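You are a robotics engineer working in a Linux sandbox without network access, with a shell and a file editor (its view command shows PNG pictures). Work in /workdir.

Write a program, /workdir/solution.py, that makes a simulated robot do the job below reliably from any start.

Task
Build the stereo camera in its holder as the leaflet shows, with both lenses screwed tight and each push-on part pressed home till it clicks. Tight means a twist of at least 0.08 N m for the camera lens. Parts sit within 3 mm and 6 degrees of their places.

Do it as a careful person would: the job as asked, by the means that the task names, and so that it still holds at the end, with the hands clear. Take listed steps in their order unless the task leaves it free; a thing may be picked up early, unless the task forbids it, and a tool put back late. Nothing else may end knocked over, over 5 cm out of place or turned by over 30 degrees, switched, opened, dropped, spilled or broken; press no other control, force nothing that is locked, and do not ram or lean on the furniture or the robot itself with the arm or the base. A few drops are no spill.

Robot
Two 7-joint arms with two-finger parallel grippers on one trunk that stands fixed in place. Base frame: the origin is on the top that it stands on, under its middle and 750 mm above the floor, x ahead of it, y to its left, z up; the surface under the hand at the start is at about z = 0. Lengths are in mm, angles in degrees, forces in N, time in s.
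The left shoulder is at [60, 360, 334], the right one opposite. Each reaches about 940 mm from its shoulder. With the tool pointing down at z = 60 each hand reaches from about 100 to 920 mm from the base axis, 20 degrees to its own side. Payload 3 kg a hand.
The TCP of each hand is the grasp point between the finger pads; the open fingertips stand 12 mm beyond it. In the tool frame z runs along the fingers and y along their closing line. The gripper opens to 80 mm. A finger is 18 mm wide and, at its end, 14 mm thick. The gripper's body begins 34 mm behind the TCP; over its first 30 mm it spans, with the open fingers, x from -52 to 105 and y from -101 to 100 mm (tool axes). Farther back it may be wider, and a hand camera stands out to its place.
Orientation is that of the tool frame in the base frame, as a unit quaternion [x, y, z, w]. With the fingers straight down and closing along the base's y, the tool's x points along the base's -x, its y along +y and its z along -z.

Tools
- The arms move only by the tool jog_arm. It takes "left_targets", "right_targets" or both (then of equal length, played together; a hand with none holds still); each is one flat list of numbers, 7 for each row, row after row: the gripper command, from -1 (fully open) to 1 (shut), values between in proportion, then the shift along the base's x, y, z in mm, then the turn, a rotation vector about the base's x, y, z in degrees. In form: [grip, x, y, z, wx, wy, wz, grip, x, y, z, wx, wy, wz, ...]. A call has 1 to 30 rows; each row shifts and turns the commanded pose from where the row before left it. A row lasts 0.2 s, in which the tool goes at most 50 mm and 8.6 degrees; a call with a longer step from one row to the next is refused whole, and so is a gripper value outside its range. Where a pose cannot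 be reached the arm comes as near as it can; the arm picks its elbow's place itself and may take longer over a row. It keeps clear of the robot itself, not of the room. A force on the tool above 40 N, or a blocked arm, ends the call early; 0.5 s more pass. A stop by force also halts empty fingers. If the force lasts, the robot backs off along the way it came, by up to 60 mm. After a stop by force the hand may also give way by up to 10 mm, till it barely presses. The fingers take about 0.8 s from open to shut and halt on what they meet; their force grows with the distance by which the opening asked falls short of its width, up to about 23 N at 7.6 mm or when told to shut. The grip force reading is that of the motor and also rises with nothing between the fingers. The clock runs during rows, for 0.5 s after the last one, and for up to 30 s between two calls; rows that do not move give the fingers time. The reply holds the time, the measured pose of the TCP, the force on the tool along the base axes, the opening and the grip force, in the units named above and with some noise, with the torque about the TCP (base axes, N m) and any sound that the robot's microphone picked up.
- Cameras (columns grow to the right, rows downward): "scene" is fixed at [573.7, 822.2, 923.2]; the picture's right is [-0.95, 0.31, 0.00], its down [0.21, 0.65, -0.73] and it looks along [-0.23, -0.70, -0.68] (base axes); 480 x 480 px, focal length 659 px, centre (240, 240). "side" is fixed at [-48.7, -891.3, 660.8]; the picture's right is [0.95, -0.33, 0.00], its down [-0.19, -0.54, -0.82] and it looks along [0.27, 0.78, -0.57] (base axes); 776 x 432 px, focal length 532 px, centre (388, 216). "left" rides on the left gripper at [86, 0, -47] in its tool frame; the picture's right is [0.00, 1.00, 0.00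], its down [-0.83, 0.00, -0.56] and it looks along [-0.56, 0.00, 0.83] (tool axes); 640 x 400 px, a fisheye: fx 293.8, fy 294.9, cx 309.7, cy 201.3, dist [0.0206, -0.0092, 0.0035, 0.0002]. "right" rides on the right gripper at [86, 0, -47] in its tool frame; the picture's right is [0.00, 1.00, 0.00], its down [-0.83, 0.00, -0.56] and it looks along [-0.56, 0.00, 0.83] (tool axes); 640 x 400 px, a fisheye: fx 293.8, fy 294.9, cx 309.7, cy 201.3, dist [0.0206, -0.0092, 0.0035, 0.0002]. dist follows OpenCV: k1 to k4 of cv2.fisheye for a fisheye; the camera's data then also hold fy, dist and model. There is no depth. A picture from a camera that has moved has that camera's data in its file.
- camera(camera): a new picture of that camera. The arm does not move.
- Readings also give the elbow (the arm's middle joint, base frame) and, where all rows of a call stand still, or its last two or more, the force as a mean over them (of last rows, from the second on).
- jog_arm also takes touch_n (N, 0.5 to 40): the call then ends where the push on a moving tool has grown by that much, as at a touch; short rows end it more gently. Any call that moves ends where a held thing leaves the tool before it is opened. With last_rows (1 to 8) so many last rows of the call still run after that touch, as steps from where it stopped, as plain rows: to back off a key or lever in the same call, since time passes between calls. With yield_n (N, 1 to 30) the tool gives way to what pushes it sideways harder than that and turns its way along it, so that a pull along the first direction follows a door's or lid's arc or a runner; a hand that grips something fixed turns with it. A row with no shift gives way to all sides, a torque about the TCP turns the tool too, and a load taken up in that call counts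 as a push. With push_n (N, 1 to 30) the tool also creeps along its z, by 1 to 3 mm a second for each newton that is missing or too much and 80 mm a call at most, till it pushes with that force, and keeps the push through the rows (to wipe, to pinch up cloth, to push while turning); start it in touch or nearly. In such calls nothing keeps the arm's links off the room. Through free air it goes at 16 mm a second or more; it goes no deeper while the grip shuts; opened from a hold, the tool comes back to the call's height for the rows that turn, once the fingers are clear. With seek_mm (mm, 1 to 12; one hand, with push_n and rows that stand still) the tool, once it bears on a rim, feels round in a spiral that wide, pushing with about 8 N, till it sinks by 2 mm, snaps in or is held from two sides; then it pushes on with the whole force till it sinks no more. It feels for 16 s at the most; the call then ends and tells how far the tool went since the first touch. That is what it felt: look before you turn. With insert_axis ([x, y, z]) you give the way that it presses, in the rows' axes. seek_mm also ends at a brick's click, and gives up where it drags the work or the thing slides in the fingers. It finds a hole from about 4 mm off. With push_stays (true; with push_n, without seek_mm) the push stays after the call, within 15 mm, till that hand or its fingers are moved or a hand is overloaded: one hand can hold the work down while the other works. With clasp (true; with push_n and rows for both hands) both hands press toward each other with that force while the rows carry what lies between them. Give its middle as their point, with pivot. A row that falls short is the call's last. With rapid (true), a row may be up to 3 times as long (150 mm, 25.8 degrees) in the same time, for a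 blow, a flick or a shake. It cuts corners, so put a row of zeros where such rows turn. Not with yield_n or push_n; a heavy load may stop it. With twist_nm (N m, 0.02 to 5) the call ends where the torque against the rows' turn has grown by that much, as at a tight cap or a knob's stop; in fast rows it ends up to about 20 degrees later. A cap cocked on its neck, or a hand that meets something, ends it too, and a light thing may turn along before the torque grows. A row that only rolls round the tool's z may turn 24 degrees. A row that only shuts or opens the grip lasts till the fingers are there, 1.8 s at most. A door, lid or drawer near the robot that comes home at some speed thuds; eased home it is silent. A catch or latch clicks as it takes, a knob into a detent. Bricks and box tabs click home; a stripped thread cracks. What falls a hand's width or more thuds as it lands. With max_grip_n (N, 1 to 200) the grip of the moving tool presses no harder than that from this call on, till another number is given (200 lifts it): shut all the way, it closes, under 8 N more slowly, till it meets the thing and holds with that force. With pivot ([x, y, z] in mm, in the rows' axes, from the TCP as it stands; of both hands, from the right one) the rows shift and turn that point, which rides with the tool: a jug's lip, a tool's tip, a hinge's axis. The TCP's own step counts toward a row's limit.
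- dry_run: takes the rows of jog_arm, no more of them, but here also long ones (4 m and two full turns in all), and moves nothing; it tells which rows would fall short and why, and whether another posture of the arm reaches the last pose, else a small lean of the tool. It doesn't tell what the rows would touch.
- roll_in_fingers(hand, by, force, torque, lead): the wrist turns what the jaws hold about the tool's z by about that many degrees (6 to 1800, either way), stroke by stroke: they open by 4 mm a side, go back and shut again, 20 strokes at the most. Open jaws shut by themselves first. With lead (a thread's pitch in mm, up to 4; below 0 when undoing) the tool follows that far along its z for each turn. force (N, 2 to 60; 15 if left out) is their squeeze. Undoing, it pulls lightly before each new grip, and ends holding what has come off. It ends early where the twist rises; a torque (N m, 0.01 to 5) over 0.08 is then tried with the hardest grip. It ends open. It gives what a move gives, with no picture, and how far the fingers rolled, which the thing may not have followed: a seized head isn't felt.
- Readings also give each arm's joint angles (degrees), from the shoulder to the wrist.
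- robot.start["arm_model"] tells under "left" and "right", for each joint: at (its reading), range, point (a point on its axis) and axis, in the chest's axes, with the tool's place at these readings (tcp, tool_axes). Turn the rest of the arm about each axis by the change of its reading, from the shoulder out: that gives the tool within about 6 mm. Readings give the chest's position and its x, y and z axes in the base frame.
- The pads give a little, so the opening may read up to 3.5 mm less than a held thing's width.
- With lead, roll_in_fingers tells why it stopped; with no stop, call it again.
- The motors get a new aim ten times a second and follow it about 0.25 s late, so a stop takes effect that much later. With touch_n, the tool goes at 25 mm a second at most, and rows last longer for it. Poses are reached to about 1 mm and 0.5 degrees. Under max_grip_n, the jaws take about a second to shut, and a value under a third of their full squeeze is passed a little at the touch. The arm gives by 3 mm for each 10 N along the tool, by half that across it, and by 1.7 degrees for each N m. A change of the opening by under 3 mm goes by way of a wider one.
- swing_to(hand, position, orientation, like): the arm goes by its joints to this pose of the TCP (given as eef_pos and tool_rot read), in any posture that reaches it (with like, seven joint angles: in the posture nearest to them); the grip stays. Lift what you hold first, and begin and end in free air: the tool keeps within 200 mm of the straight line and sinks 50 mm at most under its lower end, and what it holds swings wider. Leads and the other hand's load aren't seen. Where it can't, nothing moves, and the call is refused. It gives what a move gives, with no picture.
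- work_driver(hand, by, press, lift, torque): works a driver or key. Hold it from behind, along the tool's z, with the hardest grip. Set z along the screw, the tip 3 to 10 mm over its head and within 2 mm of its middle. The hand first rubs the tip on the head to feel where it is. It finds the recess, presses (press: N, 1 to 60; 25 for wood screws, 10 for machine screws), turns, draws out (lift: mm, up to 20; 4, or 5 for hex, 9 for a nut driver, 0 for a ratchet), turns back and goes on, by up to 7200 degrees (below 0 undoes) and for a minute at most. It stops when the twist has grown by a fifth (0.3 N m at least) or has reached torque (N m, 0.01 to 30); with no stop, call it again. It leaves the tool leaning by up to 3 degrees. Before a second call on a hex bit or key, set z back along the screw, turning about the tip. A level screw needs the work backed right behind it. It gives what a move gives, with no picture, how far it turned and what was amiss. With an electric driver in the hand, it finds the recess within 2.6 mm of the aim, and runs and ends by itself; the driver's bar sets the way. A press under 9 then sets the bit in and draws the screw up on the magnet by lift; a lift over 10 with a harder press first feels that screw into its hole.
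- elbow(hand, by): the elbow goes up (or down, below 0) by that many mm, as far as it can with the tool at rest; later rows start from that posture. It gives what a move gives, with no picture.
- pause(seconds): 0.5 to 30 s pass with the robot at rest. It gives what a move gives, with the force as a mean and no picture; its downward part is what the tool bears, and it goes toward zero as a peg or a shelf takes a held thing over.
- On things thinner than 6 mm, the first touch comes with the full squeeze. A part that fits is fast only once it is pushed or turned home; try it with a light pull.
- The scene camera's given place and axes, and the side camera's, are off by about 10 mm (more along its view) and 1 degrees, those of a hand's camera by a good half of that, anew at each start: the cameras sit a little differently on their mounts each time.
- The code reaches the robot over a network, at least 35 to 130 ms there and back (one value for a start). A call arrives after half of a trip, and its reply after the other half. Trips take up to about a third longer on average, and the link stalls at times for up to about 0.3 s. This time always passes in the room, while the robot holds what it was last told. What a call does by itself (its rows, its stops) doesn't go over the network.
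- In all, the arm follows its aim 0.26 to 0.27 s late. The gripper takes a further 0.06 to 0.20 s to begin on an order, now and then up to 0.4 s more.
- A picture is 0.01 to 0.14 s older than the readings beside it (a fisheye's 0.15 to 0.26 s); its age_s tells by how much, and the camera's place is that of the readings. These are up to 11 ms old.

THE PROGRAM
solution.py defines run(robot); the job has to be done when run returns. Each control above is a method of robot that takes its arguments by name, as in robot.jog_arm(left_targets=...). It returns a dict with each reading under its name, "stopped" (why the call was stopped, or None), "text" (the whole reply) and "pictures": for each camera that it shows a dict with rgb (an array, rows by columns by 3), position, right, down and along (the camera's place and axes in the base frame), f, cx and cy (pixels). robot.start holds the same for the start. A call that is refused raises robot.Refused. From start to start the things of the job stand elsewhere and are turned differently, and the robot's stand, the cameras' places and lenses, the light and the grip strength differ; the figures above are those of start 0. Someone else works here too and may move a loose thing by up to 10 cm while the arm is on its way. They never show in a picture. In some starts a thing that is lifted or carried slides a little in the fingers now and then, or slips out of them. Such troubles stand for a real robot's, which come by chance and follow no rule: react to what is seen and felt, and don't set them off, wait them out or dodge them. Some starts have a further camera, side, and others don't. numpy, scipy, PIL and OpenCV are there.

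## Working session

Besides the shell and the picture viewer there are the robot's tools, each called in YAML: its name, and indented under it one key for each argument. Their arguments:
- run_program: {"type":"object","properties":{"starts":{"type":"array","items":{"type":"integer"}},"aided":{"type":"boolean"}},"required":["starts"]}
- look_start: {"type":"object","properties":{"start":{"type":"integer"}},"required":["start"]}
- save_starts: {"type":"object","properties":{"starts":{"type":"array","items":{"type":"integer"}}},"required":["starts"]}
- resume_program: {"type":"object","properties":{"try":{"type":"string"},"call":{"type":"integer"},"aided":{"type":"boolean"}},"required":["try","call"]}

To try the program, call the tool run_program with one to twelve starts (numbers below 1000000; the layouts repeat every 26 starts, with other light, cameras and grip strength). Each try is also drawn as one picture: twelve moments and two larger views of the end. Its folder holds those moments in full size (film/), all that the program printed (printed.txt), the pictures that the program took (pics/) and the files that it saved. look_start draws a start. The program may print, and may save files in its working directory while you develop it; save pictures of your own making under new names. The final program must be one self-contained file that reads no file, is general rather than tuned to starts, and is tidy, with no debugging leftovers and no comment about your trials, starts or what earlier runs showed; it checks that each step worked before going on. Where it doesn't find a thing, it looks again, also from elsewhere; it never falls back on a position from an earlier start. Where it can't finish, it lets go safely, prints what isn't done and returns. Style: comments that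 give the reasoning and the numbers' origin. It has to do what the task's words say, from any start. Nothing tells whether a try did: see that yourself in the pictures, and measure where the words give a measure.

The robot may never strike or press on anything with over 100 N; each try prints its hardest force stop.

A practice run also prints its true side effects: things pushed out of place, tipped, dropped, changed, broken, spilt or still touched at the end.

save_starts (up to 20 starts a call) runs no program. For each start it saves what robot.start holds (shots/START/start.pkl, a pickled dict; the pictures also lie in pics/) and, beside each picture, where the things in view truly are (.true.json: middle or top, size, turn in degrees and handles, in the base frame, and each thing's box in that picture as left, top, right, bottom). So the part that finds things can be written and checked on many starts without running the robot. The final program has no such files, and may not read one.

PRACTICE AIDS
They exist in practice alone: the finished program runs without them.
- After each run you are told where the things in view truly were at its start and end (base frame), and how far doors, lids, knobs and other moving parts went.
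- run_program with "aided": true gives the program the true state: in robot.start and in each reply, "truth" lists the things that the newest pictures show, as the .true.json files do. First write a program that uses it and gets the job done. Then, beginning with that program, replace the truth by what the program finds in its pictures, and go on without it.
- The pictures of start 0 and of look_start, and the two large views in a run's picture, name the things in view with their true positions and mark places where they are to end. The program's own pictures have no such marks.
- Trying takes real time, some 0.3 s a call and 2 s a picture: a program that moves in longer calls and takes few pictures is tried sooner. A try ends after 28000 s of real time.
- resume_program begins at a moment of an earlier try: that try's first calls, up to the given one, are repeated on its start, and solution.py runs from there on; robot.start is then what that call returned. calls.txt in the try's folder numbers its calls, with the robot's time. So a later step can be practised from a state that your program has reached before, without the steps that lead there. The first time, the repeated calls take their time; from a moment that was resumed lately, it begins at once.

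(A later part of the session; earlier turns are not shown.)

```bash
cd /workdir && ls && ls src dev && wc -l src/*.py && cat src/10_geometry.py src/20_shapes.py src/25_parts.py
```

```text
dev
pics
runs
shots
solution.py
src
start0
v
dev:
base.py
cam0.py
crop.py
data.py
dims.py
exp.py
last.sh
lib.py
mk.sh
mont.py
mount0.pkl
ov.py
par0.pkl
par1.pkl
run_survey.py
scene.py
spy.py
src_old
sv.py
t1.py
t10.py
t2.py
t3.py
t4.py
t5.py
t6.py
t7.py
t8.py
t9.py
truth.py

src:
10_geometry.py
20_shapes.py
25_parts.py
30_vision.py
35_finding.py
40_hand.py
50_bench.py
60_routes.py
70_survey.py
   69 src/10_geometry.py
  116 src/20_shapes.py
   86 src/25_parts.py
  181 src/30_vision.py
  144 src/35_finding.py
  127 src/40_hand.py
   91 src/50_bench.py
   36 src/60_routes.py
  108 src/70_survey.py
  958 total
import itertools
import math
from dataclasses import dataclass

import cv2
import numpy as np
from scipy.ndimage import minimum_filter1d
from scipy.spatial.transform import Rotation


# ---------------------------------------------------------------------------------------------
# Poses (4 x 4 matrices; mm and degrees throughout)
# ---------------------------------------------------------------------------------------------

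def pose(x=0.0, y=0.0, z=0.0, rx=0.0, ry=0.0, rz=0.0):
    """A shift, and a turn given as a rotation vector."""
    m = np.eye(4)
    m[:3, :3] = cv2.Rodrigues(np.radians(np.array([rx, ry, rz], float)))[0]
    m[:3, 3] = x, y, z
    return m


def inverse(m):
    out = np.eye(4)
    out[:3, :3] = m[:3, :3].T
    out[:3, 3] = -m[:3, :3].T @ m[:3, 3]
    return out


def carry(m, points):
    return np.asarray(points, float) @ m[:3, :3].T + m[:3, 3]


def shifted(m, x=0.0, y=0.0, z=0.0):
    """The same pose, moved along the base axes."""
    out = m.copy()
    out[:3, 3] += x, y, z
    return out


def turn_between(a, b):
    """The rotation vector, about the base axes, that takes pose a to pose b."""
    return Rotation.from_matrix(b[:3, :3] @ a[:3, :3].T).as_rotvec(degrees=True)


def yaw_of(m):
    """The heading of a pose, read from its y axis, which a tool pointing down shares with the base."""
    return math.degrees(math.atan2(-m[0, 1], m[1, 1]))


def lean_of(m):
    return math.degrees(math.acos(min(1.0, abs(m[2, 2]))))


def wrap(angle, period=360.0):
    return (angle + period / 2) % period - period / 2


def apart(a, b):
    """The distance between two poses, seen from above."""
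    return math.hypot(a[0, 3] - b[0, 3], a[1, 3] - b[1, 3])


def tool_down(x, y, z, yaw=0.0, tip=0.0):
    """Fingers down; at yaw 0 the camera trails toward the robot. A tip swings the fingers toward
    the camera's side, so that the hand leans the other way and the camera rises."""
    return pose(x, y, z, rz=yaw) @ pose(ry=180.0 + tip)


# ---------------------------------------------------------------------------------------------
# Shapes: a few solids and the edges that a picture shows of them
# ---------------------------------------------------------------------------------------------

class Shape:
    """Built up by chained calls. The origin is the middle of the underside, z is up."""

    def __init__(self, spacing=2.0):
        self.spacing = spacing          # between two sample points on an edge
        self.boxes, self.drums, self.balls, self.outlined_drums = [], [], [], []
        self.points, self.tangents = np.zeros((0, 3)), np.zeros((0, 3))

    def _add(self, points, tangents):
        self.points = np.vstack([self.points, points])
        self.tangents = np.vstack([self.tangents, tangents])
        return self

    def line(self, a, b):
        a, b = np.array(a, float), np.array(b, float)
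        length = np.linalg.norm(b - a)
        count = max(1, int(length / self.spacing - 0.37))
        along = (np.arange(count) + 1.0) / (count + 1.0)
        return self._add(a + along[:, None] * (b - a), np.tile((b - a) / length, (count, 1)))

    def frame(self, length, width, z, x=0.0, y=0.0):
        corners = [(x + i * length / 2, y + j * width / 2, z) for i, j in ((1, 1), (-1, 1), (-1, -1), (1, -1))]
        for k in range(4):
            self.line(corners[k - 1], corners[k])
        return self

    def ring(self, diameter, z, x=0.0, y=0.0):
        count = max(8, 4 * int(diameter * math.pi / self.spacing / 4 + 0.5))
        angle = (np.arange(count) + 0.5) * 2 * math.pi / count
        c, s, zero = np.cos(angle), np.sin(angle), np.zeros(count)
        return self._add(np.c_[x + c * diameter / 2, y + s * diameter / 2, zero + z], np.c_[-s, c, zero])

    def box(self, length, width, low, high, x=0.0, y=0.0, edges="top sides foot"):
        self.boxes.append([(x - length / 2, y - width / 2, low), (x + length / 2, y + width / 2, high)])
        if "top" in edges:
            self.frame(length, width, high, x, y)
        if "foot" in edges:
            self.frame(length, width, low, x, y)
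        if "sides" in edges:
            for cx in (x - length / 2, x + length / 2):
                for cy in (y - width / 2, y + width / 2):
                    self.line((cx, cy, low), (cx, cy, high))
        return self

    def drum(self, diameter, low, high, x=0.0, y=0.0, edges="top sides foot"):
        self.drums.append((x, y, diameter / 2, low, high))
        if "top" in edges:
            self.ring(diameter, high, x, y)
        if "foot" in edges:
            self.ring(diameter, low, x, y)
        if "sides" in edges:
            self.outlined_drums.append(self.drums[-1])
        return self

    def ball(self, diameter, z):
        self.balls.append((z, diameter / 2))
        return self

    def hulls(self):
        """For each solid, points that span it."""
        angle = np.linspace(0, 2 * math.pi, 16, endpoint=False)
        for low, high in self.boxes:
            yield np.array(list(itertools.product(*zip(low, high))), float)
        for x, y, radius, low, high in self.drums + [(0, 0, r, z - r, z + r) for z, r in self.balls]:
            yield np.array([(x + radius * math.cos(a), y + radius * math.sin(a), z) for a in angle for z in (low, high)])

    def edges(self, eye):
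        """Sample points and their tangents, with the outlines that round solids have from the eye."""
        points, tangents = [self.points], [self.tangents]
        for x, y, radius, low, high in self.outlined_drums:
            distance = math.hypot(eye[0] - x, eye[1] - y)
            if distance > 1.5 * radius:
                count = max(1, int((high - low) / self.spacing - 0.37))
                z = low + (high - low) * (np.arange(count) + 1.0) / (count + 1.0)
                for side in (1, -1):
                    angle = math.atan2(eye[1] - y, eye[0] - x) + side * math.acos(radius / distance)
                    points.append(np.c_[0 * z + x + radius * math.cos(angle), 0 * z + y + radius * math.sin(angle), z])
                    tangents.append(np.tile([0.0, 0.0, 1.0], (count, 1)))
        for z, radius in self.balls:
            sight = eye - (0.0, 0.0, z)
            distance = np.linalg.norm(sight)
            u, v = np.linalg.svd(sight[None])[2][1:]
            angle = np.linspace(0, 2 * math.pi, 32, endpoint=False)[:, None]
            sine = radius / distance
            points.append((0.0, 0.0, z) + sight * sine ** 2
                          + radius * math.sqrt(1 - sine ** 2) * (u * np.cos(angle) + v * np.sin(angle)))
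            tangents.append(v * np.cos(angle) - u * np.sin(angle))
        return np.vstack(points), np.vstack(tangents)

    def hides(self, points, eye, grow=-0.25):
        """Which points have a solid between them and the eye. Solids are shrunk a little by default,
        so that none hides its own edges."""
        way = eye - points
        way[np.abs(way) < 1e-9] = 1e-9
        hidden = np.zeros(len(points), bool)
        for low, high in self.boxes:
            a, b = (np.subtract(low, grow) - points) / way, (np.add(high, grow) - points) / way
            hidden |= np.maximum(np.minimum(a, b).max(1), 0) < np.minimum(np.maximum(a, b).min(1), 1)
        flat = (way[:, :2] ** 2).sum(1)
        for x, y, radius, low, high in self.drums:
            a, b = (low - grow - points[:, 2]) / way[:, 2], (high + grow - points[:, 2]) / way[:, 2]
            first, last = np.maximum(np.minimum(a, b), 0), np.minimum(np.maximum(a, b), 1)
            off = points[:, :2] - (x, y)
            nearest = np.clip(-(off * way[:, :2]).sum(1) / flat, first, last)
            hidden |= (first < last) & (np.linalg.norm(off + nearest[:, None] * way[:, :2], axis=1) < radius + grow)
        for z, radius in self.balls:
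            off = points - (0.0, 0.0, z)
            nearest = np.clip(-(off * way).sum(1) / (way ** 2).sum(1), 0, 1)
            hidden |= np.linalg.norm(off + nearest[:, None] * way, axis=1) < radius + grow
        return hidden


# ---------------------------------------------------------------------------------------------
# The kit. Sizes were measured in close pictures; x runs along the camera's long side.
# ---------------------------------------------------------------------------------------------

def holder_shape():
    """The screwed-down board, its four fences and the camera's back; the origin is on the table."""
    shape = Shape(3.0).box(324, 92, 0, 12, edges="").box(270, 58, 12, 19.5, edges="top")
    shape.frame(258.4, 46.1, 26.8).frame(258.4, 46.1, 19.6)
    shape.box(34.4, 10.1, 20, 26.3, edges="top").frame(35.8, 11.7, 19.6)
    for i in (1, -1):
        shape.box(250.8, 11.7, 12, 16.6, y=35.5 * i, edges="top").box(11.6, 58.7, 12, 16.6, x=141.6 * i, edges="top")
        shape.box(264, 3, 20, 26.8, y=24.55 * i, edges="").box(3, 52, 20, 26.8, x=130.7 * i, edges="")
        for j in (1, -1):
            shape.drum(5, 20, 45, 75 * i, 14.5 * j, edges="sides").ring(7.2, 12.5, 157.3 * i, 29.5 * j)
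    return shape


def processor_shape():
    shape = Shape().box(53.7, 39.7, 0, 11.4).drum(7.9, 11.4, 18.5, edges="sides foot").ring(5, 19.5)
    for i in (1, -1):
        shape.frame(6.1, 8.1, 11.4, 21 * i, 12 * i).frame(6.1, 8.1, 11.4, 21 * i, -4 * i)
    return shape


def sensor_shape():
    shape = Shape().box(37.8, 39.9, 0, 10.7).frame(16.3, 16.3, 10.7).frame(11.6, 11.6, 10.7)
    return shape.ring(5.9, 10.7, y=14.5).ring(5.9, 10.7, y=-14.5)


def mount_shape():
    shape = Shape().box(38, 40, 0, 11.4).drum(21.5, 11.4, 16.6, edges="top foot").ring(17.1, 16.6)
    return shape.ring(5.9, 11.4, y=14.5).ring(5.9, 11.4, y=-14.5)


def lens_shape():
    return Shape(1.5).drum(16, 0, 8, edges="sides foot").drum(25.7, 8.3, 41.3).ring(25.7, 19.6).ring(25.7, 22)


def cover_shape():
    shape = Shape(3.0).box(270, 58, 0, 35.8).ring(20.4, 35.8)
    for i in (1, -1):
        shape.drum(34, 35.8, 39.6, 75 * i, edges="top foot").ring(29.1, 39.6, 75 * i)
        shape.drum(10, 35.8, 41.7, 32 * i, edges="sides foot").ring(6.5, 43.2, 32 * i)
        shape.ring(6.4, 35.8, 121 * i, 17).ring(6.4, 35.8, 121 * i, -17)
    return shape


def marker_shape():
    return Shape(1.5).drum(5.6, 0, 10, edges="sides").drum(13.7, 10, 22, edges="sides foot").ball(15.8, 28.7)


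# Colours as tints (see Shot) less the table's: that way the light and the camera's cast drop out.
WHITE, GREY, BLACK = (0.25, -0.11, 0.22), (-0.72, -0.12, 0.29), (-1.2, -0.12, 0.22)
GREEN, BLUE, RED = (-0.66, -0.69, -0.1), (-0.25, -0.45, 0.65), (-0.6, 0.48, 0.0)
ORANGE, YELLOW, HOLLOW = (-0.3, 0.29, -0.23), (-0.2, 0.04, -0.33), (-1.1, 0.0, 0.0)


@dataclass(frozen=True, eq=False)
class Kind:
    name: str
    shape: Shape
    size: tuple                 # length, width, height
    face: float                 # the height at which `patches` lie
    patches: tuple              # (colour, outer, inner): a number is a circle's diameter, a pair a rectangle
    grip: float = 0.0           # the TCP's height over the underside while it is held
    stands_at: float = 0.0      # the underside's height as supplied: lenses and markers stand in a rack

    @property
    def round(self):
        return self.size[0] == self.size[1]


HOLDER = Kind("holder", holder_shape(), (324, 92, 46), 20, ((GREY, (266, 54), 0),))
PROCESSOR = Kind("processor module", processor_shape(), (54, 40, 20), 11, ((GREEN, (52, 38), 10),), 14.5)
PROJECTOR = Kind("pattern projector", Shape(1.5).drum(17.6, 0, 32.8).ring(11.6, 34.1), (18, 18, 34), 30,
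                 ((RED, 18, 10),), 24)
SINK = Kind("heat sink", Shape().drum(31.9, 0, 13.8).ring(19, 13.8), (32, 32, 14), 14,
            ((ORANGE, 31, 20), (HOLLOW, 14, 0)), 14.5)
SENSOR = Kind("image sensor", sensor_shape(), (38, 40, 11), 11, ((BLUE, (36, 38), (18, 18)),), 14.5)
MOUNT = Kind("lens mount", mount_shape(), (38, 40, 17), 12, ((WHITE, (36, 38), 22), (HOLLOW, 13, 0)), 14.5)
LENS = Kind("camera lens", lens_shape(), (26, 26, 42), 36, ((BLACK, 26, 14),), 32, 8)
COVER = Kind("camera cover", cover_shape(), (270, 58, 43), 36, ((WHITE, (266, 54), 24), (HOLLOW, 14, 0)), 36)
LAMP = Kind("work lamp", Shape(1.5).drum(21.8, 0, 17.1, edges="sides foot").ring(16, 18.1), (22, 22, 18), 18,
            ((WHITE, 13, 0), (YELLOW, 24, 18)), 14.5)
HOOD = Kind("lens hood", Shape().drum(41.7, 0, 29.8).ring(35.4, 29.8), (42, 42, 30), 30, ((ORANGE, 42, 35),), 22)
MARKER = Kind("tracking marker", marker_shape(), (16, 16, 37), 30, ((WHITE, 14, 0),), 29, 6)
```

```bash
cd /workdir && cat src/30_vision.py src/35_finding.py
```

```text
# ---------------------------------------------------------------------------------------------
# Pictures, and fitting shapes to them
# ---------------------------------------------------------------------------------------------

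# The hand camera in the tool frame, as the robot's description gives it (34.25 degrees of slant).
CAMERA_IN_TOOL = pose(86.0, 0.0, -47.0, ry=-34.25) @ pose(rz=90.0)
FISHEYE_FIELD = 60.0        # degrees off the axis; the picture's corners are black from about 62 on
WIDE_FIT = (8.0, 6.0, 4.0, 3.0, 2.0, 1.5)       # how far edges are sought in each round of a fit, in pixels
EDGE_CONTRAST = 2.5         # grey levels per pixel that count as an edge, above the grain


def finger_shape(opening):
    """What the fingers hide, in the tool frame: the pads and the links that slant away above them."""
    shape = Shape()
    for side in (1, -1):
        shape.box(18, 15, -13, 12, y=side * (opening / 2 + 7.5), edges="")
        shape.box(22, 40, -45, -7, y=side * (opening / 2 + 23), edges="")
    return shape


class Shot:
    """One picture of a hand camera, with the tool's pose and the camera's seat on the tool."""

    def __init__(self, picture, tool, mount, opening):
        self.tool, self.mount, self.fingers = tool, mount, finger_shape(opening)
        self.focal = np.float32([picture["f"], picture["fy"]])
        self.centre = np.float32([picture["cx"], picture["cy"]])
        self.dist = np.float32(picture["dist"])
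        smooth = cv2.GaussianBlur(picture["rgb"].astype(np.float32), (0, 0), 0.7)
        # Tones serve for edges: brightness and two colour differences, scaled to a common exposure.
        gain = np.float32(170.0 / max(60.0, np.percentile(smooth[::4, ::4].mean(2), 80)))
        self.tones = gain * smooth @ np.float32([[0.33, 0.7, -0.4], [0.34, -0.7, -0.4], [0.33, 0.0, 0.8]])
        # Tints serve for colours: the logarithms of brightness, red over green and blue over green.
        self.tints = np.log(smooth + 6) @ np.float32([[1 / 3, 1, 0], [1 / 3, -1, -1], [1 / 3, 0, 1]])
        rows, columns = smooth.shape[:2]
        coarse = np.dstack(np.meshgrid(np.arange(2.0, columns, 4), np.arange(2.0, rows, 4)))
        far = carry(inverse(tool), self.camera[:3, 3] + 500 * self.rays(coarse)).reshape(-1, 3)
        free = self.shows(coarse) & ~self.fingers.hides(far, mount[:3, 3], 5).reshape(coarse.shape[:2])
        self.free = cv2.resize(free.astype(np.float32), (columns, rows))
        self.table = None           # the table's tint; the hand that took the picture fills it in

    @property
    def camera(self):
        return self.tool @ self.mount

    def _spread(self, angle):
        k, square = self.dist, angle * angle
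        return 1 + square * (k[0] + square * (k[1] + square * (k[2] + square * k[3])))

    def pixels(self, points):
        """Where points, given in the camera's frame, fall in the picture."""
        radius = np.hypot(points[..., 0], points[..., 1]) + 1e-9
        angle = np.arctan2(radius, points[..., 2])
        return points[..., :2] * (angle * self._spread(angle) / radius)[..., None] * self.focal + self.centre

    def project(self, points):
        return self.pixels(carry(inverse(self.camera), points))

    def rays(self, pixels):
        """The directions, in the base frame, that pixels look along."""
        flat = (np.asarray(pixels, float) - self.centre) / self.focal
        reach = np.linalg.norm(flat, axis=-1) + 1e-9
        angle = reach
        for _ in range(4):
            angle = reach / self._spread(angle)
        rays = np.concatenate([flat * (np.sin(angle) / reach)[..., None], np.cos(angle)[..., None]], -1)
        return rays @ self.camera[:3, :3].T

    def tints_at(self, points):
        """The tints at an array of points (two leading axes), and a weight that is 0 where the picture
        doesn't show them and falls to a half at 20 degrees off the vertical."""
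        sight = (points - self.camera[:3, 3]).astype(np.float32)
        pixels = self.pixels(sight @ self.camera[:3, :3].astype(np.float32))
        steep = (sight[..., 2] ** 2 / np.einsum("ijk,ijk->ij", sight, sight)) ** 6
        return sample(self.tints, pixels), steep * (sample(self.free, pixels) > 0.9)

    def shows(self, pixels, margin=4):
        rows, columns = self.tones.shape[:2]
        x, y = pixels[..., 0], pixels[..., 1]
        round_part = np.linalg.norm((pixels - self.centre) / self.focal, axis=-1) < math.radians(FISHEYE_FIELD)
        return round_part & (x > margin) & (x < columns - 1 - margin) & (y > margin) & (y < rows - 1 - margin)


def sample(image, pixels):
    """The image at an array of pixel places (two leading axes), interpolated."""
    return cv2.remap(image, np.ascontiguousarray(pixels, np.float32), None, cv2.INTER_LINEAR,
                     borderMode=cv2.BORDER_REPLICATE)


class Sighting:
    """A shape as one picture should show it. Screens are (shape, pose) pairs that may stand before it."""

    def __init__(self, shot, shape, screens=()):
        self.shot, self.shape, self.screens = shot, shape, screens

    def unhidden(self, points, seen):
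        """Which of the shape's points the camera sees, with the shape at pose `seen` in its frame."""
        shot = self.shot
        in_camera = carry(seen, points)
        free = shot.shows(shot.pixels(in_camera)) & ~self.shape.hides(points, inverse(seen)[:3, 3])
        free &= ~shot.fingers.hides(carry(shot.mount, in_camera), shot.mount[:3, 3], 0.5)
        for shape, place in self.screens:
            to_screen = inverse(place) @ shot.camera
            free &= ~shape.hides(carry(to_screen, in_camera), to_screen[:3, 3], 0.3)
        return free

    def outline(self, seen):
        """The visible edge points, their pixels and their normals in the picture."""
        points, tangents = self.shape.edges(inverse(seen)[:3, 3])
        free = self.unhidden(points, seen)
        points, tangents = points[free], tangents[free]
        pixels = self.shot.pixels(carry(seen, points))
        along = self.shot.pixels(carry(seen, points + 0.1 * tangents)) - pixels
        along /= np.linalg.norm(along, axis=1, keepdims=True) + 1e-9
        return points, pixels, np.c_[-along[:, 1], along[:, 0]]

    def match(self, seen, reach):
        """For each edge point, the picture's edge within `reach` pixels across it, and a weight."""
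        points, pixels, normals = self.outline(seen)
        if not len(points):
            return points, pixels, normals, np.zeros(0)
        steps = np.arange(-reach - 1.0, reach + 1.01, 0.5)
        across = pixels[:, None] + steps[None, :, None] * normals[:, None]
        along = np.c_[normals[:, 1], -normals[:, 0]][:, None]
        profile = sum(sample(self.shot.tones, across + k * along) for k in (-1.0, 0.0, 1.0)) / 3
        slope = np.linalg.norm(profile[:, 2:] - profile[:, :-2], axis=2)
        before, here, after, steps = slope[:, :-2], slope[:, 1:-1], slope[:, 2:], steps[2:-2]
        peak = (here >= before) & (here > after) & (here > EDGE_CONTRAST)
        # Near edges are preferred to strong ones, or a bold neighbour would draw the fit away.
        best = np.argmax(peak * np.sqrt(here) * np.exp(-(steps / reach) ** 2), axis=1)
        pick = np.arange(len(points)), best
        bend = np.minimum(before[pick] - 2 * here[pick] + after[pick], -1e-6)
        offset = steps[best] + 0.25 * np.clip((before[pick] - after[pick]) / bend, -1, 1)
        return points, pixels + offset[:, None] * normals, normals, peak[pick] * np.minimum(here[pick] / 10.0, 1.0)

    def search(self, seen, trials, apart_by):
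        """How well the outline lies on the picture's edges after each trial move (in the shape's frame).
        The picture is blurred to suit trials that are that many mm apart."""
        blur = max(1.0, 0.6 * apart_by * self.shot.focal[0] / np.linalg.norm(seen[:3, 3]))
        points, pixels, normals = self.outline(seen)
        if len(points) < 8:
            return np.zeros(len(trials))
        stride = 1 + len(points) // 160
        points, normals = points[::stride], normals[::stride].astype(np.float32)
        moves = seen @ trials
        pixels = self.shot.pixels(points @ moves[:, :3, :3].transpose(0, 2, 1) + moves[:, None, :3, 3])
        tones = cv2.GaussianBlur(self.shot.tones, (0, 0), blur)
        step = np.linalg.norm(sample(tones, pixels + blur * normals) - sample(tones, pixels - blur * normals), axis=2)
        return (step / (step + 20.0) * self.shot.shows(pixels)).mean(1)


def fit(sightings, seen_at, spread, reaches=(4.0, 3.0, 2.0, 1.5)):
    """Finds the unknowns that lay all outlines on the pictures' edges.

    seen_at(unknowns) gives each sighting's pose in its camera's frame. The unknowns start at 0 and are
    expected within `spread`. Returns them, the share of the visible edge points that found an edge,
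    and their standard errors.
    """
    unknowns, prior = np.zeros(len(spread)), np.diag(1.0 / np.square(spread))
    for reach in reaches:
        matches = [s.match(seen, reach) for s, seen in zip(sightings, seen_at(unknowns))]
        strength = np.concatenate([m[3] for m in matches])
        if len(strength) < 8:
            return unknowns, 0.0, np.array(spread, float)

        def misses(values):
            return np.concatenate([((s.shot.pixels(carry(seen, points)) - found) * normals).sum(1) for
                                   s, seen, (points, found, normals, _) in zip(sightings, seen_at(values), matches)])

        miss = misses(unknowns)
        slopes = np.array([(misses(unknowns + step) - miss) / 0.01 for step in 0.01 * np.eye(len(spread))]).T
        change = np.zeros(len(spread))
        for _ in range(6):
            weight = strength / (1 + ((miss + slopes @ change) / (0.3 * reach)) ** 2)
            normal = slopes.T @ (slopes * weight[:, None]) + prior
            change = -np.linalg.solve(normal, slopes.T @ (weight * miss) + prior @ unknowns)
        unknowns = unknowns + change
    share = np.mean((strength > 0) & (np.abs(miss + slopes @ change) < 1.0))
    return unknowns, float(share), np.sqrt(np.diag(np.linalg.inv(normal)))


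# ---------------------------------------------------------------------------------------------
# Finding things: by colour in a plan of the table, then exactly by their edges
# ---------------------------------------------------------------------------------------------

CELL = 2.0                  # mm; plans cover what the arms can reach on this side of the leaflets
PLAN_X, PLAN_Y = np.meshgrid(np.arange(-60, 700, CELL, np.float32), np.arange(-760, 760, CELL, np.float32), indexing="ij")


def cells(points):
    """The plan's row and column under each point."""
    index = np.rint((np.asarray(points)[..., :2] - (PLAN_X[0, 0], PLAN_Y[0, 0])) / CELL).astype(int)
    return np.clip(index[..., 0], 0, PLAN_X.shape[0] - 1), np.clip(index[..., 1], 0, PLAN_X.shape[1] - 1)


def around(place, radius):
    return np.hypot(PLAN_X - place[0, 3], PLAN_Y - place[1, 3]) < radius


def table_tint(shot, hue=None):
    """The table's tint in a picture. From high up it is what most of the bench shows; in a close
    picture it is told from the parts by its hue, which the same camera has seen from high up."""
    if hue is None:
        bench = np.mgrid[120:400:6, -450:450:6, 0:1].reshape(3, -1).T
        tints, weight = shot.tints_at(bench[None])
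        return np.median(tints[weight > 0], axis=0)
    tints = shot.tints[::4, ::4].reshape(-1, 3)
    off = np.linalg.norm(tints[:, 1:] - hue, axis=1)
    return np.median(tints[off <= max(0.08, np.percentile(off, 5))], axis=0)


def plan_view(shots, z, window=np.s_[:, :]):
    """The tints, less the table's, as they lie in the plane at that height; steep views count most."""
    points = np.dstack([PLAN_X[window], PLAN_Y[window], 0 * PLAN_X[window] + z])
    total, weights = np.float32(0), np.float32(1e-9)
    for shot in shots:
        tints, weight = shot.tints_at(points)
        total, weights = total + weight[..., None] * (tints - shot.table), weights + weight[..., None]
    return total / weights


def likeness(tints, colour):
    """From 0 for the table to 1 for that colour. Shade changes brightness most, so it counts least."""
    scale = np.float32([0.3, 1.0, 1.0])
    tints, colour = tints * scale, np.float32(colour) * scale
    along = tints @ colour / (colour @ colour)
    aside = np.linalg.norm(tints - np.clip(along, 0, 1.5)[..., None] * colour, axis=-1)
    return np.clip(along, 0, 1) * np.exp(-(aside / (0.1 + 0.25 * np.linalg.norm(colour))) ** 2)


def mean_between(image, outer, inner, yaw):
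    """At each cell, the image's mean between two circles (diameters) or rectangles (pairs) about it."""
    reach = math.ceil(np.linalg.norm(outer) / 2 / CELL)
    grid = np.mgrid[-reach:reach + 1, -reach:reach + 1].transpose(1, 2, 0) * CELL @ pose(rz=yaw)[:2, :2]

    def within(size):
        inside = size / 2 - np.linalg.norm(grid, axis=2) if np.isscalar(size) else (np.divide(size, 2) - abs(grid)).min(2)
        return np.clip(inside / CELL + 0.5, 0, 1) * np.any(size)

    area = within(outer) - within(inner)
    return cv2.filter2D(image, -1, (area / area.sum()).astype(np.float32), borderType=cv2.BORDER_CONSTANT)


def colour_spots(shots, kind, z, allowed, most, yaws=None):
    """The places, best first, where the kind's patches show and their main colour ends around them."""
    left, top, width, height = cv2.boundingRect(allowed.astype(np.uint8))
    pad = int(kind.size[0] / 2 / CELL) + 8
    window = np.s_[max(0, top - pad):top + height + pad, max(0, left - pad):left + width + pad]
    tints, x, y = plan_view(shots, z + kind.face, window), PLAN_X[window], PLAN_Y[window]
    maps = [likeness(tints, colour) for colour, _, _ in kind.patches]
    edge = kind.patches[0][1]
    best, heading = np.zeros(x.shape), np.zeros(x.shape)
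    for yaw in yaws or ([0] if kind.round else range(-180, 0, 5 if kind.size[0] > 100 else 15)):
        means = [mean_between(m, outer, inner, yaw) for m, (_, outer, inner) in zip(maps, kind.patches)]
        means[0] -= mean_between(maps[0], np.add(edge, 18), np.add(edge, 8), yaw)
        score = np.prod(np.clip(means, 0, 1), axis=0) ** (1 / len(means)) * allowed[window]
        heading[score > best] = yaw
        best = np.maximum(best, score)
    spots = []
    while len(spots) < most and best.max() > 0.2:
        at = np.unravel_index(best.argmax(), best.shape)
        spots.append((best[at], pose(x[at], y[at], z, rz=heading[at])))
        best[np.hypot(x - x[at], y - y[at]) < 0.6 * kind.size[0] + 6] = 0
    return spots


def settle(shots, kind, guess, reach, screens=()):
    """Slides a thing that rests at about `guess`, by up to `reach` mm, till its edges fit.
    Returns its pose and the share of its edges that were found."""
    sightings = [Sighting(shot, kind.shape, screens) for shot in shots]

    def moved(start, x, y, yaw):
        return shifted(start, x, y) @ pose(0, 0, 0, *(yaw * start[2, :3]))

    turn = 0 if kind.round else 1.5 if kind.size[0] > 100 else 6
    shifts = np.linspace(-reach, reach, 13)
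    trials = np.array([shifted(turned, x, y) for turned in (moved(guess, 0, 0, yaw) for yaw in {-turn, 0, turn})
                       for x in shifts for y in shifts])
    start = trials[sum(s.search(inverse(s.shot.camera) @ guess, inverse(guess) @ trials, reach / 6) for s in sightings).argmax()]
    found, share, _ = fit(sightings, lambda u: [inverse(shot.camera) @ moved(start, *u) for shot in shots], [3, 3, 3])
    return moved(start, *found), share


def finds(shots, kind, allowed, most, views=3):
    """What looks like this kind, standing as supplied: (quality, pose), best first."""
    found = []
    for colour, guess in colour_spots(shots, kind, kind.stands_at, allowed, most):
        best = sorted(shots, key=lambda s: -s.tints_at(carry(guess, kind.shape.points)[None])[1].mean())[:views]
        # A nearly square part may show its colours a quarter turn off; its holes decide.
        turns = (0, 90) if 0 < abs(kind.size[0] - kind.size[1]) < 5 else (0,)
        place, share = max((settle(best, kind, guess @ pose(rz=turn), 8) for turn in turns), key=lambda f: f[1])
        found.append((math.sqrt(colour) * share, place))
    return sorted(found, key=lambda f: -f[0])


def calibrate_on_holder(shots, holder):
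    """Corrects, in place, the seat of the camera that took these shots: with the right one, the holder
    stands on the table and at one place in all of them. Returns that place."""
    mount, sightings = shots[0].mount, []
    # Unknown are the holder's place and the camera's shift. To begin with, z is 0 and the shift some 10 mm.
    equations, sides = [np.diag([0, 0, 2.0, 0.1, 0.1, 0.1])], [np.zeros(6)]
    shift = np.zeros(3)
    for shot in shots:
        sighting, to_camera, eye = Sighting(shot, HOLDER.shape), inverse(shot.camera), shot.camera[:3, 3]
        for _, spot in colour_spots([shot], HOLDER, 0.0, around(holder, 45), 1, [yaw_of(holder)]):
            sight = (spot[:3, 3] - eye) / (spot[2, 3] - eye[2])
            guess, _ = max((settle([shot], HOLDER, pose(*(spot[:3, 3] + z * sight), rz=yaw_of(holder)), 8)
                            for z in range(-21, 22, 7)), key=lambda found: found[1])
            found, share, _ = fit([sighting], lambda u: [to_camera @ guess @ pose(*u)], [5, 5, 8, 1, 1, 2], WIDE_FIT)
            if share > 0.45:
                sightings.append(sighting)
                equations.append(np.c_[np.eye(3), -shot.camera[:3, :3]])
                sides.append((guess @ pose(*found))[:3, 3] - shot.camera[:3, :3] @ shift)
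                place = np.linalg.lstsq(np.vstack(equations), np.concatenate(sides), rcond=None)[0]
                holder, shift = pose(*place[:3], rz=yaw_of(guess @ pose(*found))), place[3:]
                mount[:] = CAMERA_IN_TOOL @ pose(*shift)
    if len(sightings) < 4:
        raise Trouble("a hand camera doesn't show the holder from enough sides")
    # That is good to a millimetre or two. Now all edges of all shots together, with the camera's turn as well.
    found, share, _ = fit(sightings, lambda u: [inverse(s.shot.tool @ mount @ pose(*u[:6])) @ holder @ pose(*u[6:9], rz=u[9])
                                                for s in sightings], [3, 3, 3, 1, 1, 1, 3, 3, 3, 1], WIDE_FIT)
    if share < 0.45:
        raise Trouble("a hand camera's pictures of the holder don't agree")
    mount[:] = mount @ pose(*found[:6])
    return holder @ pose(*found[6:9], rz=found[9])
```

```bash
cd /workdir && cat src/40_hand.py src/50_bench.py src/60_routes.py
```

```text
# ---------------------------------------------------------------------------------------------
# One arm
# ---------------------------------------------------------------------------------------------

class Trouble(Exception):
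    """A step didn't work; the text says what was seen or felt."""


def rows_through(start, poses, command, step):
    """Rows that lead from start through the poses, none longer than `step` mm or the turn that goes with it."""
    rows = []
    for goal in poses:
        move = np.r_[goal[:3, 3] - start[:3, 3], turn_between(start, goal)]
        count = max(1, math.ceil(max(np.linalg.norm(move[:3]), 5.5 * np.linalg.norm(move[3:])) / step))
        rows += [[command, *(move / count)]] * count
        start = goal
    return rows


class Hand:
    def __init__(self, robot, name):
        self.robot, self.name, self.reply = robot, name, robot.start
        self.side = 1 if name == "left" else -1
        self.shoulder = np.array([60.0, 360.0 * self.side, 334.0])
        # High up in front of its own shoulder: clear of the other arm, and within the table's outline.
        self.rest = tool_down(420, 470 * self.side, 560, 17 * self.side)
        self.mount = CAMERA_IN_TOOL.copy()      # shared with its shots, so calibration corrects them too
        self.command = 1 - self.opening / 40
        self.hue, self.offsets, self.clicks = None, [], 0

    @property
    def tool(self):
        m = np.eye(4)
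        m[:3, :3] = Rotation.from_quat(self.reply[self.name + "_tool_rot"]).as_matrix()
        m[:3, 3] = self.reply[self.name + "_eef_pos"]
        return m

    @property
    def opening(self):
        return self.reply[self.name + "_grip_width"]

    @property
    def force(self):
        return np.array(self.reply[self.name + "_contact_force"])

    def polar(self, tool):
        """A tool pose as distance and bearing from the shoulder, height, yaw from that bearing, and tip."""
        x, y, z = tool[:3, 3] - self.shoulder * (1, 1, 0)
        bearing = math.degrees(math.atan2(y, x))
        tip = math.degrees(math.atan2(tool[2, 0], -tool[2, 2]))
        return np.array([math.hypot(x, y), bearing, z, wrap(yaw_of(tool) - bearing), tip])

    def unwound(self, yaw):
        """The present yaw from the bearing, in the turn that the last joint is really in."""
        joint = self.side * self.reply[self.name + "_joint angles"][6]
        return joint + wrap(yaw - joint)

    def from_polar(self, distance, bearing, z, yaw, tip):
        x, y = self.shoulder[:2] + distance * np.array([math.cos(math.radians(bearing)), math.sin(math.radians(bearing))])
        return tool_down(x, y, z, bearing + yaw, tip)

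    def note(self, reply):
        self.reply = reply
        self.clicks += "snap" in reply["text"] or "click" in reply["text"]
        return reply["stopped"]

    def jog(self, rows, **options):
        """Plays the rows; returns why they were stopped, if they were."""
        for first in range(0, len(rows), 30):
            flat = [float(value) for row in rows[first:first + 30] for value in row]
            if self.note(self.robot.jog_arm(**{self.name + "_targets": flat}, **options)):
                break
        return self.reply["stopped"]

    def still(self, count):
        return [[self.command, 0, 0, 0, 0, 0, 0]] * count

    def follow(self, poses, step=45.0):
        """Goes through free air, and ends at rest: a picture is up to 0.26 s older than its call."""
        if self.jog(rows_through(self.tool, poses, self.command, step) + self.still(1)):
            raise Trouble(f"the {self.name} hand was stopped on its way: {self.reply['stopped']}")

    def lower(self, depth, force, step=2.5):
        """Goes straight down until the push has grown by `force`; tells whether it did."""
        rows = rows_through(self.tool, [shifted(self.tool, z=-depth)], self.command, step)
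        return bool(self.jog(rows, touch_n=force))

    def home_in(self, goal, within):
        """Friction in the joints leaves a move 1 to 2 mm out; a few corrections take that away."""
        for _ in range(8):
            shift, turn = goal[:3, 3] - self.tool[:3, 3], turn_between(self.tool, goal)
            if math.hypot(*shift[:2]) < within and abs(shift[2]) < 1.5 and np.linalg.norm(turn) < 0.7:
                return
            part_way = shifted(self.tool, *(0.8 * shift))
            part_way[:3, :3] = pose(0, 0, 0, *(0.8 * turn))[:3, :3] @ part_way[:3, :3]
            if self.jog(rows_through(self.tool, [part_way], self.command, 10.0)):
                raise Trouble(f"the {self.name} hand met something: {self.reply['stopped']}")
        if apart(goal, self.tool) > 2.5:
            raise Trouble(f"the {self.name} hand doesn't get to its place")

    def set_opening(self, opening):
        self.command = float(np.clip(1 - opening / 40, -1, 1))
        self.jog(self.still(1))

    def could_follow(self, poses):
        """Asks the robot, which knows its joints and its own outline, whether every pose is in reach."""
        rows = rows_through(self.tool, poses[(len(poses) - 1) % (1 + len(poses) // 30)::1 + len(poses) // 30],
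                            self.command, 4000.0)
        try:
            reply = self.robot.dry_run(**{self.name + "_targets": [float(value) for row in rows for value in row]})
        except self.robot.Refused:
            return False
        return "every row is in reach" in reply["text"]

    def look(self):
        picture = self.robot.camera(camera=self.name)["pictures"][self.name]
        u, _, vt = np.linalg.svd(np.array([picture["right"], picture["down"], picture["along"]]).T)
        stated = np.eye(4)
        stated[:3, :3], stated[:3, 3] = u @ vt, picture["position"]
        # The camera's stated place follows the tool with less noise than the readings, but at a steady offset.
        tool = stated @ inverse(CAMERA_IN_TOOL)
        self.offsets.append(self.tool[:3, 3] - tool[:3, 3])
        shot = Shot(picture, shifted(tool, *np.median(self.offsets, axis=0)), self.mount, self.opening)
        shot.table = table_tint(shot, self.hue)
        if self.hue is None:
            self.hue = shot.table[1:]
        return shot
# ---------------------------------------------------------------------------------------------
# What stands where, and where a hand has room
# ---------------------------------------------------------------------------------------------

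MARGINS = (1.5, 3.0, 5.0, 8.0, 15.0)        # sideways gaps that the relief is tested for
# The robot keeps its hands this far from the axes of its two columns (found with dry runs).
COLUMN_RADIUS = 103.0
COLUMNS = np.array([(60.0, 360.0), (60.0, -360.0)])
POLE = Shape().box(160, 100, 0, 400, x=-25, edges="")       # the camera pole and its clamp, between the arms


def skin(low, high, spacing):
    """Points on the faces of a box."""
    axes = [np.linspace(a, b, 2 + int((b - a) / spacing)) for a, b in zip(low, high)]
    points = np.stack(np.meshgrid(*axes), -1).reshape(-1, 3)
    return points[((points == low) | (points == high)).any(1)]


# In the tool frame, as measured in side pictures: housing, camera, the block opposite it, and the wrist.
HAND_SKIN = np.vstack([skin((-22, -102, -105), (22, 102, -31), 8), skin((70, -16, -90), (96, 16, -50), 8),
                       skin((90, -16, -90), (110, 16, -66), 8), skin((-54, -16, -82), (-22, 16, -45), 8),
                       skin((-42, -42, -290), (42, 42, -105), 14)])
# One finger, from its pad outward: 14 mm thick at the end, slanting away to 30 mm at the housing.
FINGER_SKIN = np.vstack([skin((-9, 0, -7), (9, 14, 12), 4), skin((-10, 8, -16), (10, 21, -9), 4),
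                         skin((-10, 14, -31), (10, 30, -18), 5)])


def hand_points(opening):
    finger = FINGER_SKIN + (0, opening / 2, 0)
    return np.vstack([finger, finger * (1, -1, 1), HAND_SKIN])


@dataclass(eq=False)
class Thing:
    kind: Kind
    place: np.ndarray
    seated: bool = False


class Relief:
    """The height of everything on the table. Hands come from above, so that is all they need to miss."""

    def __init__(self, walls, solids):
        heights = walls.copy()
        for shape, place in solids:
            for corners in shape.hulls():
                corners = carry(place, corners)
                patch = np.zeros_like(heights)
                outline = np.rint(16 * (corners[:, 1::-1] - (PLAN_Y[0, 0], PLAN_X[0, 0])) / CELL).astype(np.int32)
                cv2.fillConvexPoly(patch, cv2.convexHull(outline), corners[:, 2].max(), shift=4)
                heights = np.maximum(heights, patch)
        self.grown = []
        for margin in MARGINS:
            steps = np.arange(-8, 9) * CELL
            self.grown.append(cv2.dilate(heights, (np.hypot(*np.meshgrid(steps, steps)) <= margin).astype(np.uint8)))

    def room(self, points):
        """The widest margin by which the points miss everything; 0 if they don't."""
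        under, widest = cells(points), 0.0
        for margin, heights in zip(MARGINS, self.grown):
            if (points[:, 2] < heights[under] + 1.5).any():
                break
            widest = margin
        return widest

    def rise(self, points):
        """How far the points must be raised to pass everything, by the widest margin."""
        return (self.grown[-1][cells(points)] - points[:, 2]).max()


def leaflet_walls(shots, cover):
    """Heights for the two leaflet stands behind the parts, which show as broad pale areas. Either is
    270 high, leans away at 26 degrees near the table and keeps 65 mm behind its front edge at the top."""
    pale = (plan_view(shots, 0.0)[..., 2] > 0.11) & (PLAN_X > 370)
    if cover is not None:
        off = carry(inverse(cover), np.dstack([PLAN_X, PLAN_Y, 0 * PLAN_X]))
        pale &= (abs(off[..., 0]) > 150) | (abs(off[..., 1]) > 42)
    pale = cv2.morphologyEx(pale.astype(np.uint8), cv2.MORPH_CLOSE, np.ones((3, 3)))
    # Only what is broader than any part stays, with the corners that this sieve would round off.
    pale &= cv2.dilate(cv2.morphologyEx(pale, cv2.MORPH_OPEN, np.ones((23, 31))), np.ones((19, 19)))
    front = minimum_filter1d(np.where(pale, PLAN_X, 620.0).min(0), 15)
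    return np.where(PLAN_X > front + 65, 270, np.clip((PLAN_X - front + 1) / 0.49, 0, None)).astype(np.float32)


def rack_under(things):
    """The rack (280 x 40 x 16), placed by the lenses and markers that stand in it."""
    spots = np.array([t.place[:2, 3] for t in things if t.kind.stands_at])
    along = np.linalg.svd(spots - spots.mean(0))[2][0]
    spread = (spots - spots.mean(0)) @ along
    x, y = spots.mean(0) + along * (spread.max() + spread.min()) / 2
    return Shape().box(290, 42, 0, 16, edges=""), pose(x, y, rz=math.degrees(math.atan2(along[1], along[0])))
# ---------------------------------------------------------------------------------------------
# Where an arm can put its hand, and how it gets there
# ---------------------------------------------------------------------------------------------

def strain(hand, tool, points):
    """How awkward a pose is for the arm: 0 if easy, infinite if out of reach. `points` is the hand's skin there.

    The wrist lies 207 mm behind the TCP and 88 mm off the tool's axis. The elbow's range lets it be
    212 to 719 mm from the shoulder, and the last joint turns at least 119 degrees either way.
    """
    sight = hand.shoulder - (tool[:3, 3] - 207 * tool[:3, 2])
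    axial = sight @ tool[:3, 2]
    span = math.hypot(math.sqrt(max(0.0, sight @ sight - axial ** 2)) - 88, axial)
    twist = abs(hand.polar(tool)[3])
    gap = np.linalg.norm(points[:, None, :2] - COLUMNS, axis=2).min() - COLUMN_RADIUS
    if not 208 < span < 705 or twist > 112 or gap < 0:
        return math.inf
    return max(0, 245 - span) / 10 + max(0, span - 660) / 15 + max(0, twist - 75) / 15 + max(0, 15 - gap) / 5 + twist / 200


def route(hand, start, goal, relief, points):
    """Poses from start to goal, round the arm's own column and over everything.
    `points` is the skin of the hand and of its load, in the tool frame."""
    first, last = hand.polar(start), hand.polar(goal)
    first[3] = hand.unwound(first[3]) if np.allclose(start, hand.tool) else first[3]
    change = abs(last - first)
    count = 2 + int(max(change[0], change[1] * max(first[0], last[0]) / 57.3, change[2], 4 * change[3], 4 * change[4]) / 50)
    stations = np.linspace(first, last, count)
    # The shoulder's housing overhangs the column, so the higher the hand, the wider its berth.
    stations[1:-1, 0] = np.maximum(stations[1:-1, 0], np.minimum(310, 70 + stations[1:-1, 2]))
    between = [hand.from_polar(*s) for s in np.linspace(stations[:-1], stations[1:], 4, endpoint=False, axis=1).reshape(-1, 5)]
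    needed = np.array([tool[2, 3] + relief.rise(carry(tool, points)) + 18 for tool in between]).reshape(-1, 4).max(1)
    stations[:, 2] = np.max([stations[:, 2], np.r_[needed, 0], np.r_[0, needed]], axis=0)
    # One rise and one descent, with no dips between them.
    stations[:, 2] = np.minimum(np.maximum.accumulate(stations[:, 2]), np.maximum.accumulate(stations[::-1, 2])[::-1])
    return [hand.from_polar(*s) for s in stations] + [goal]
```

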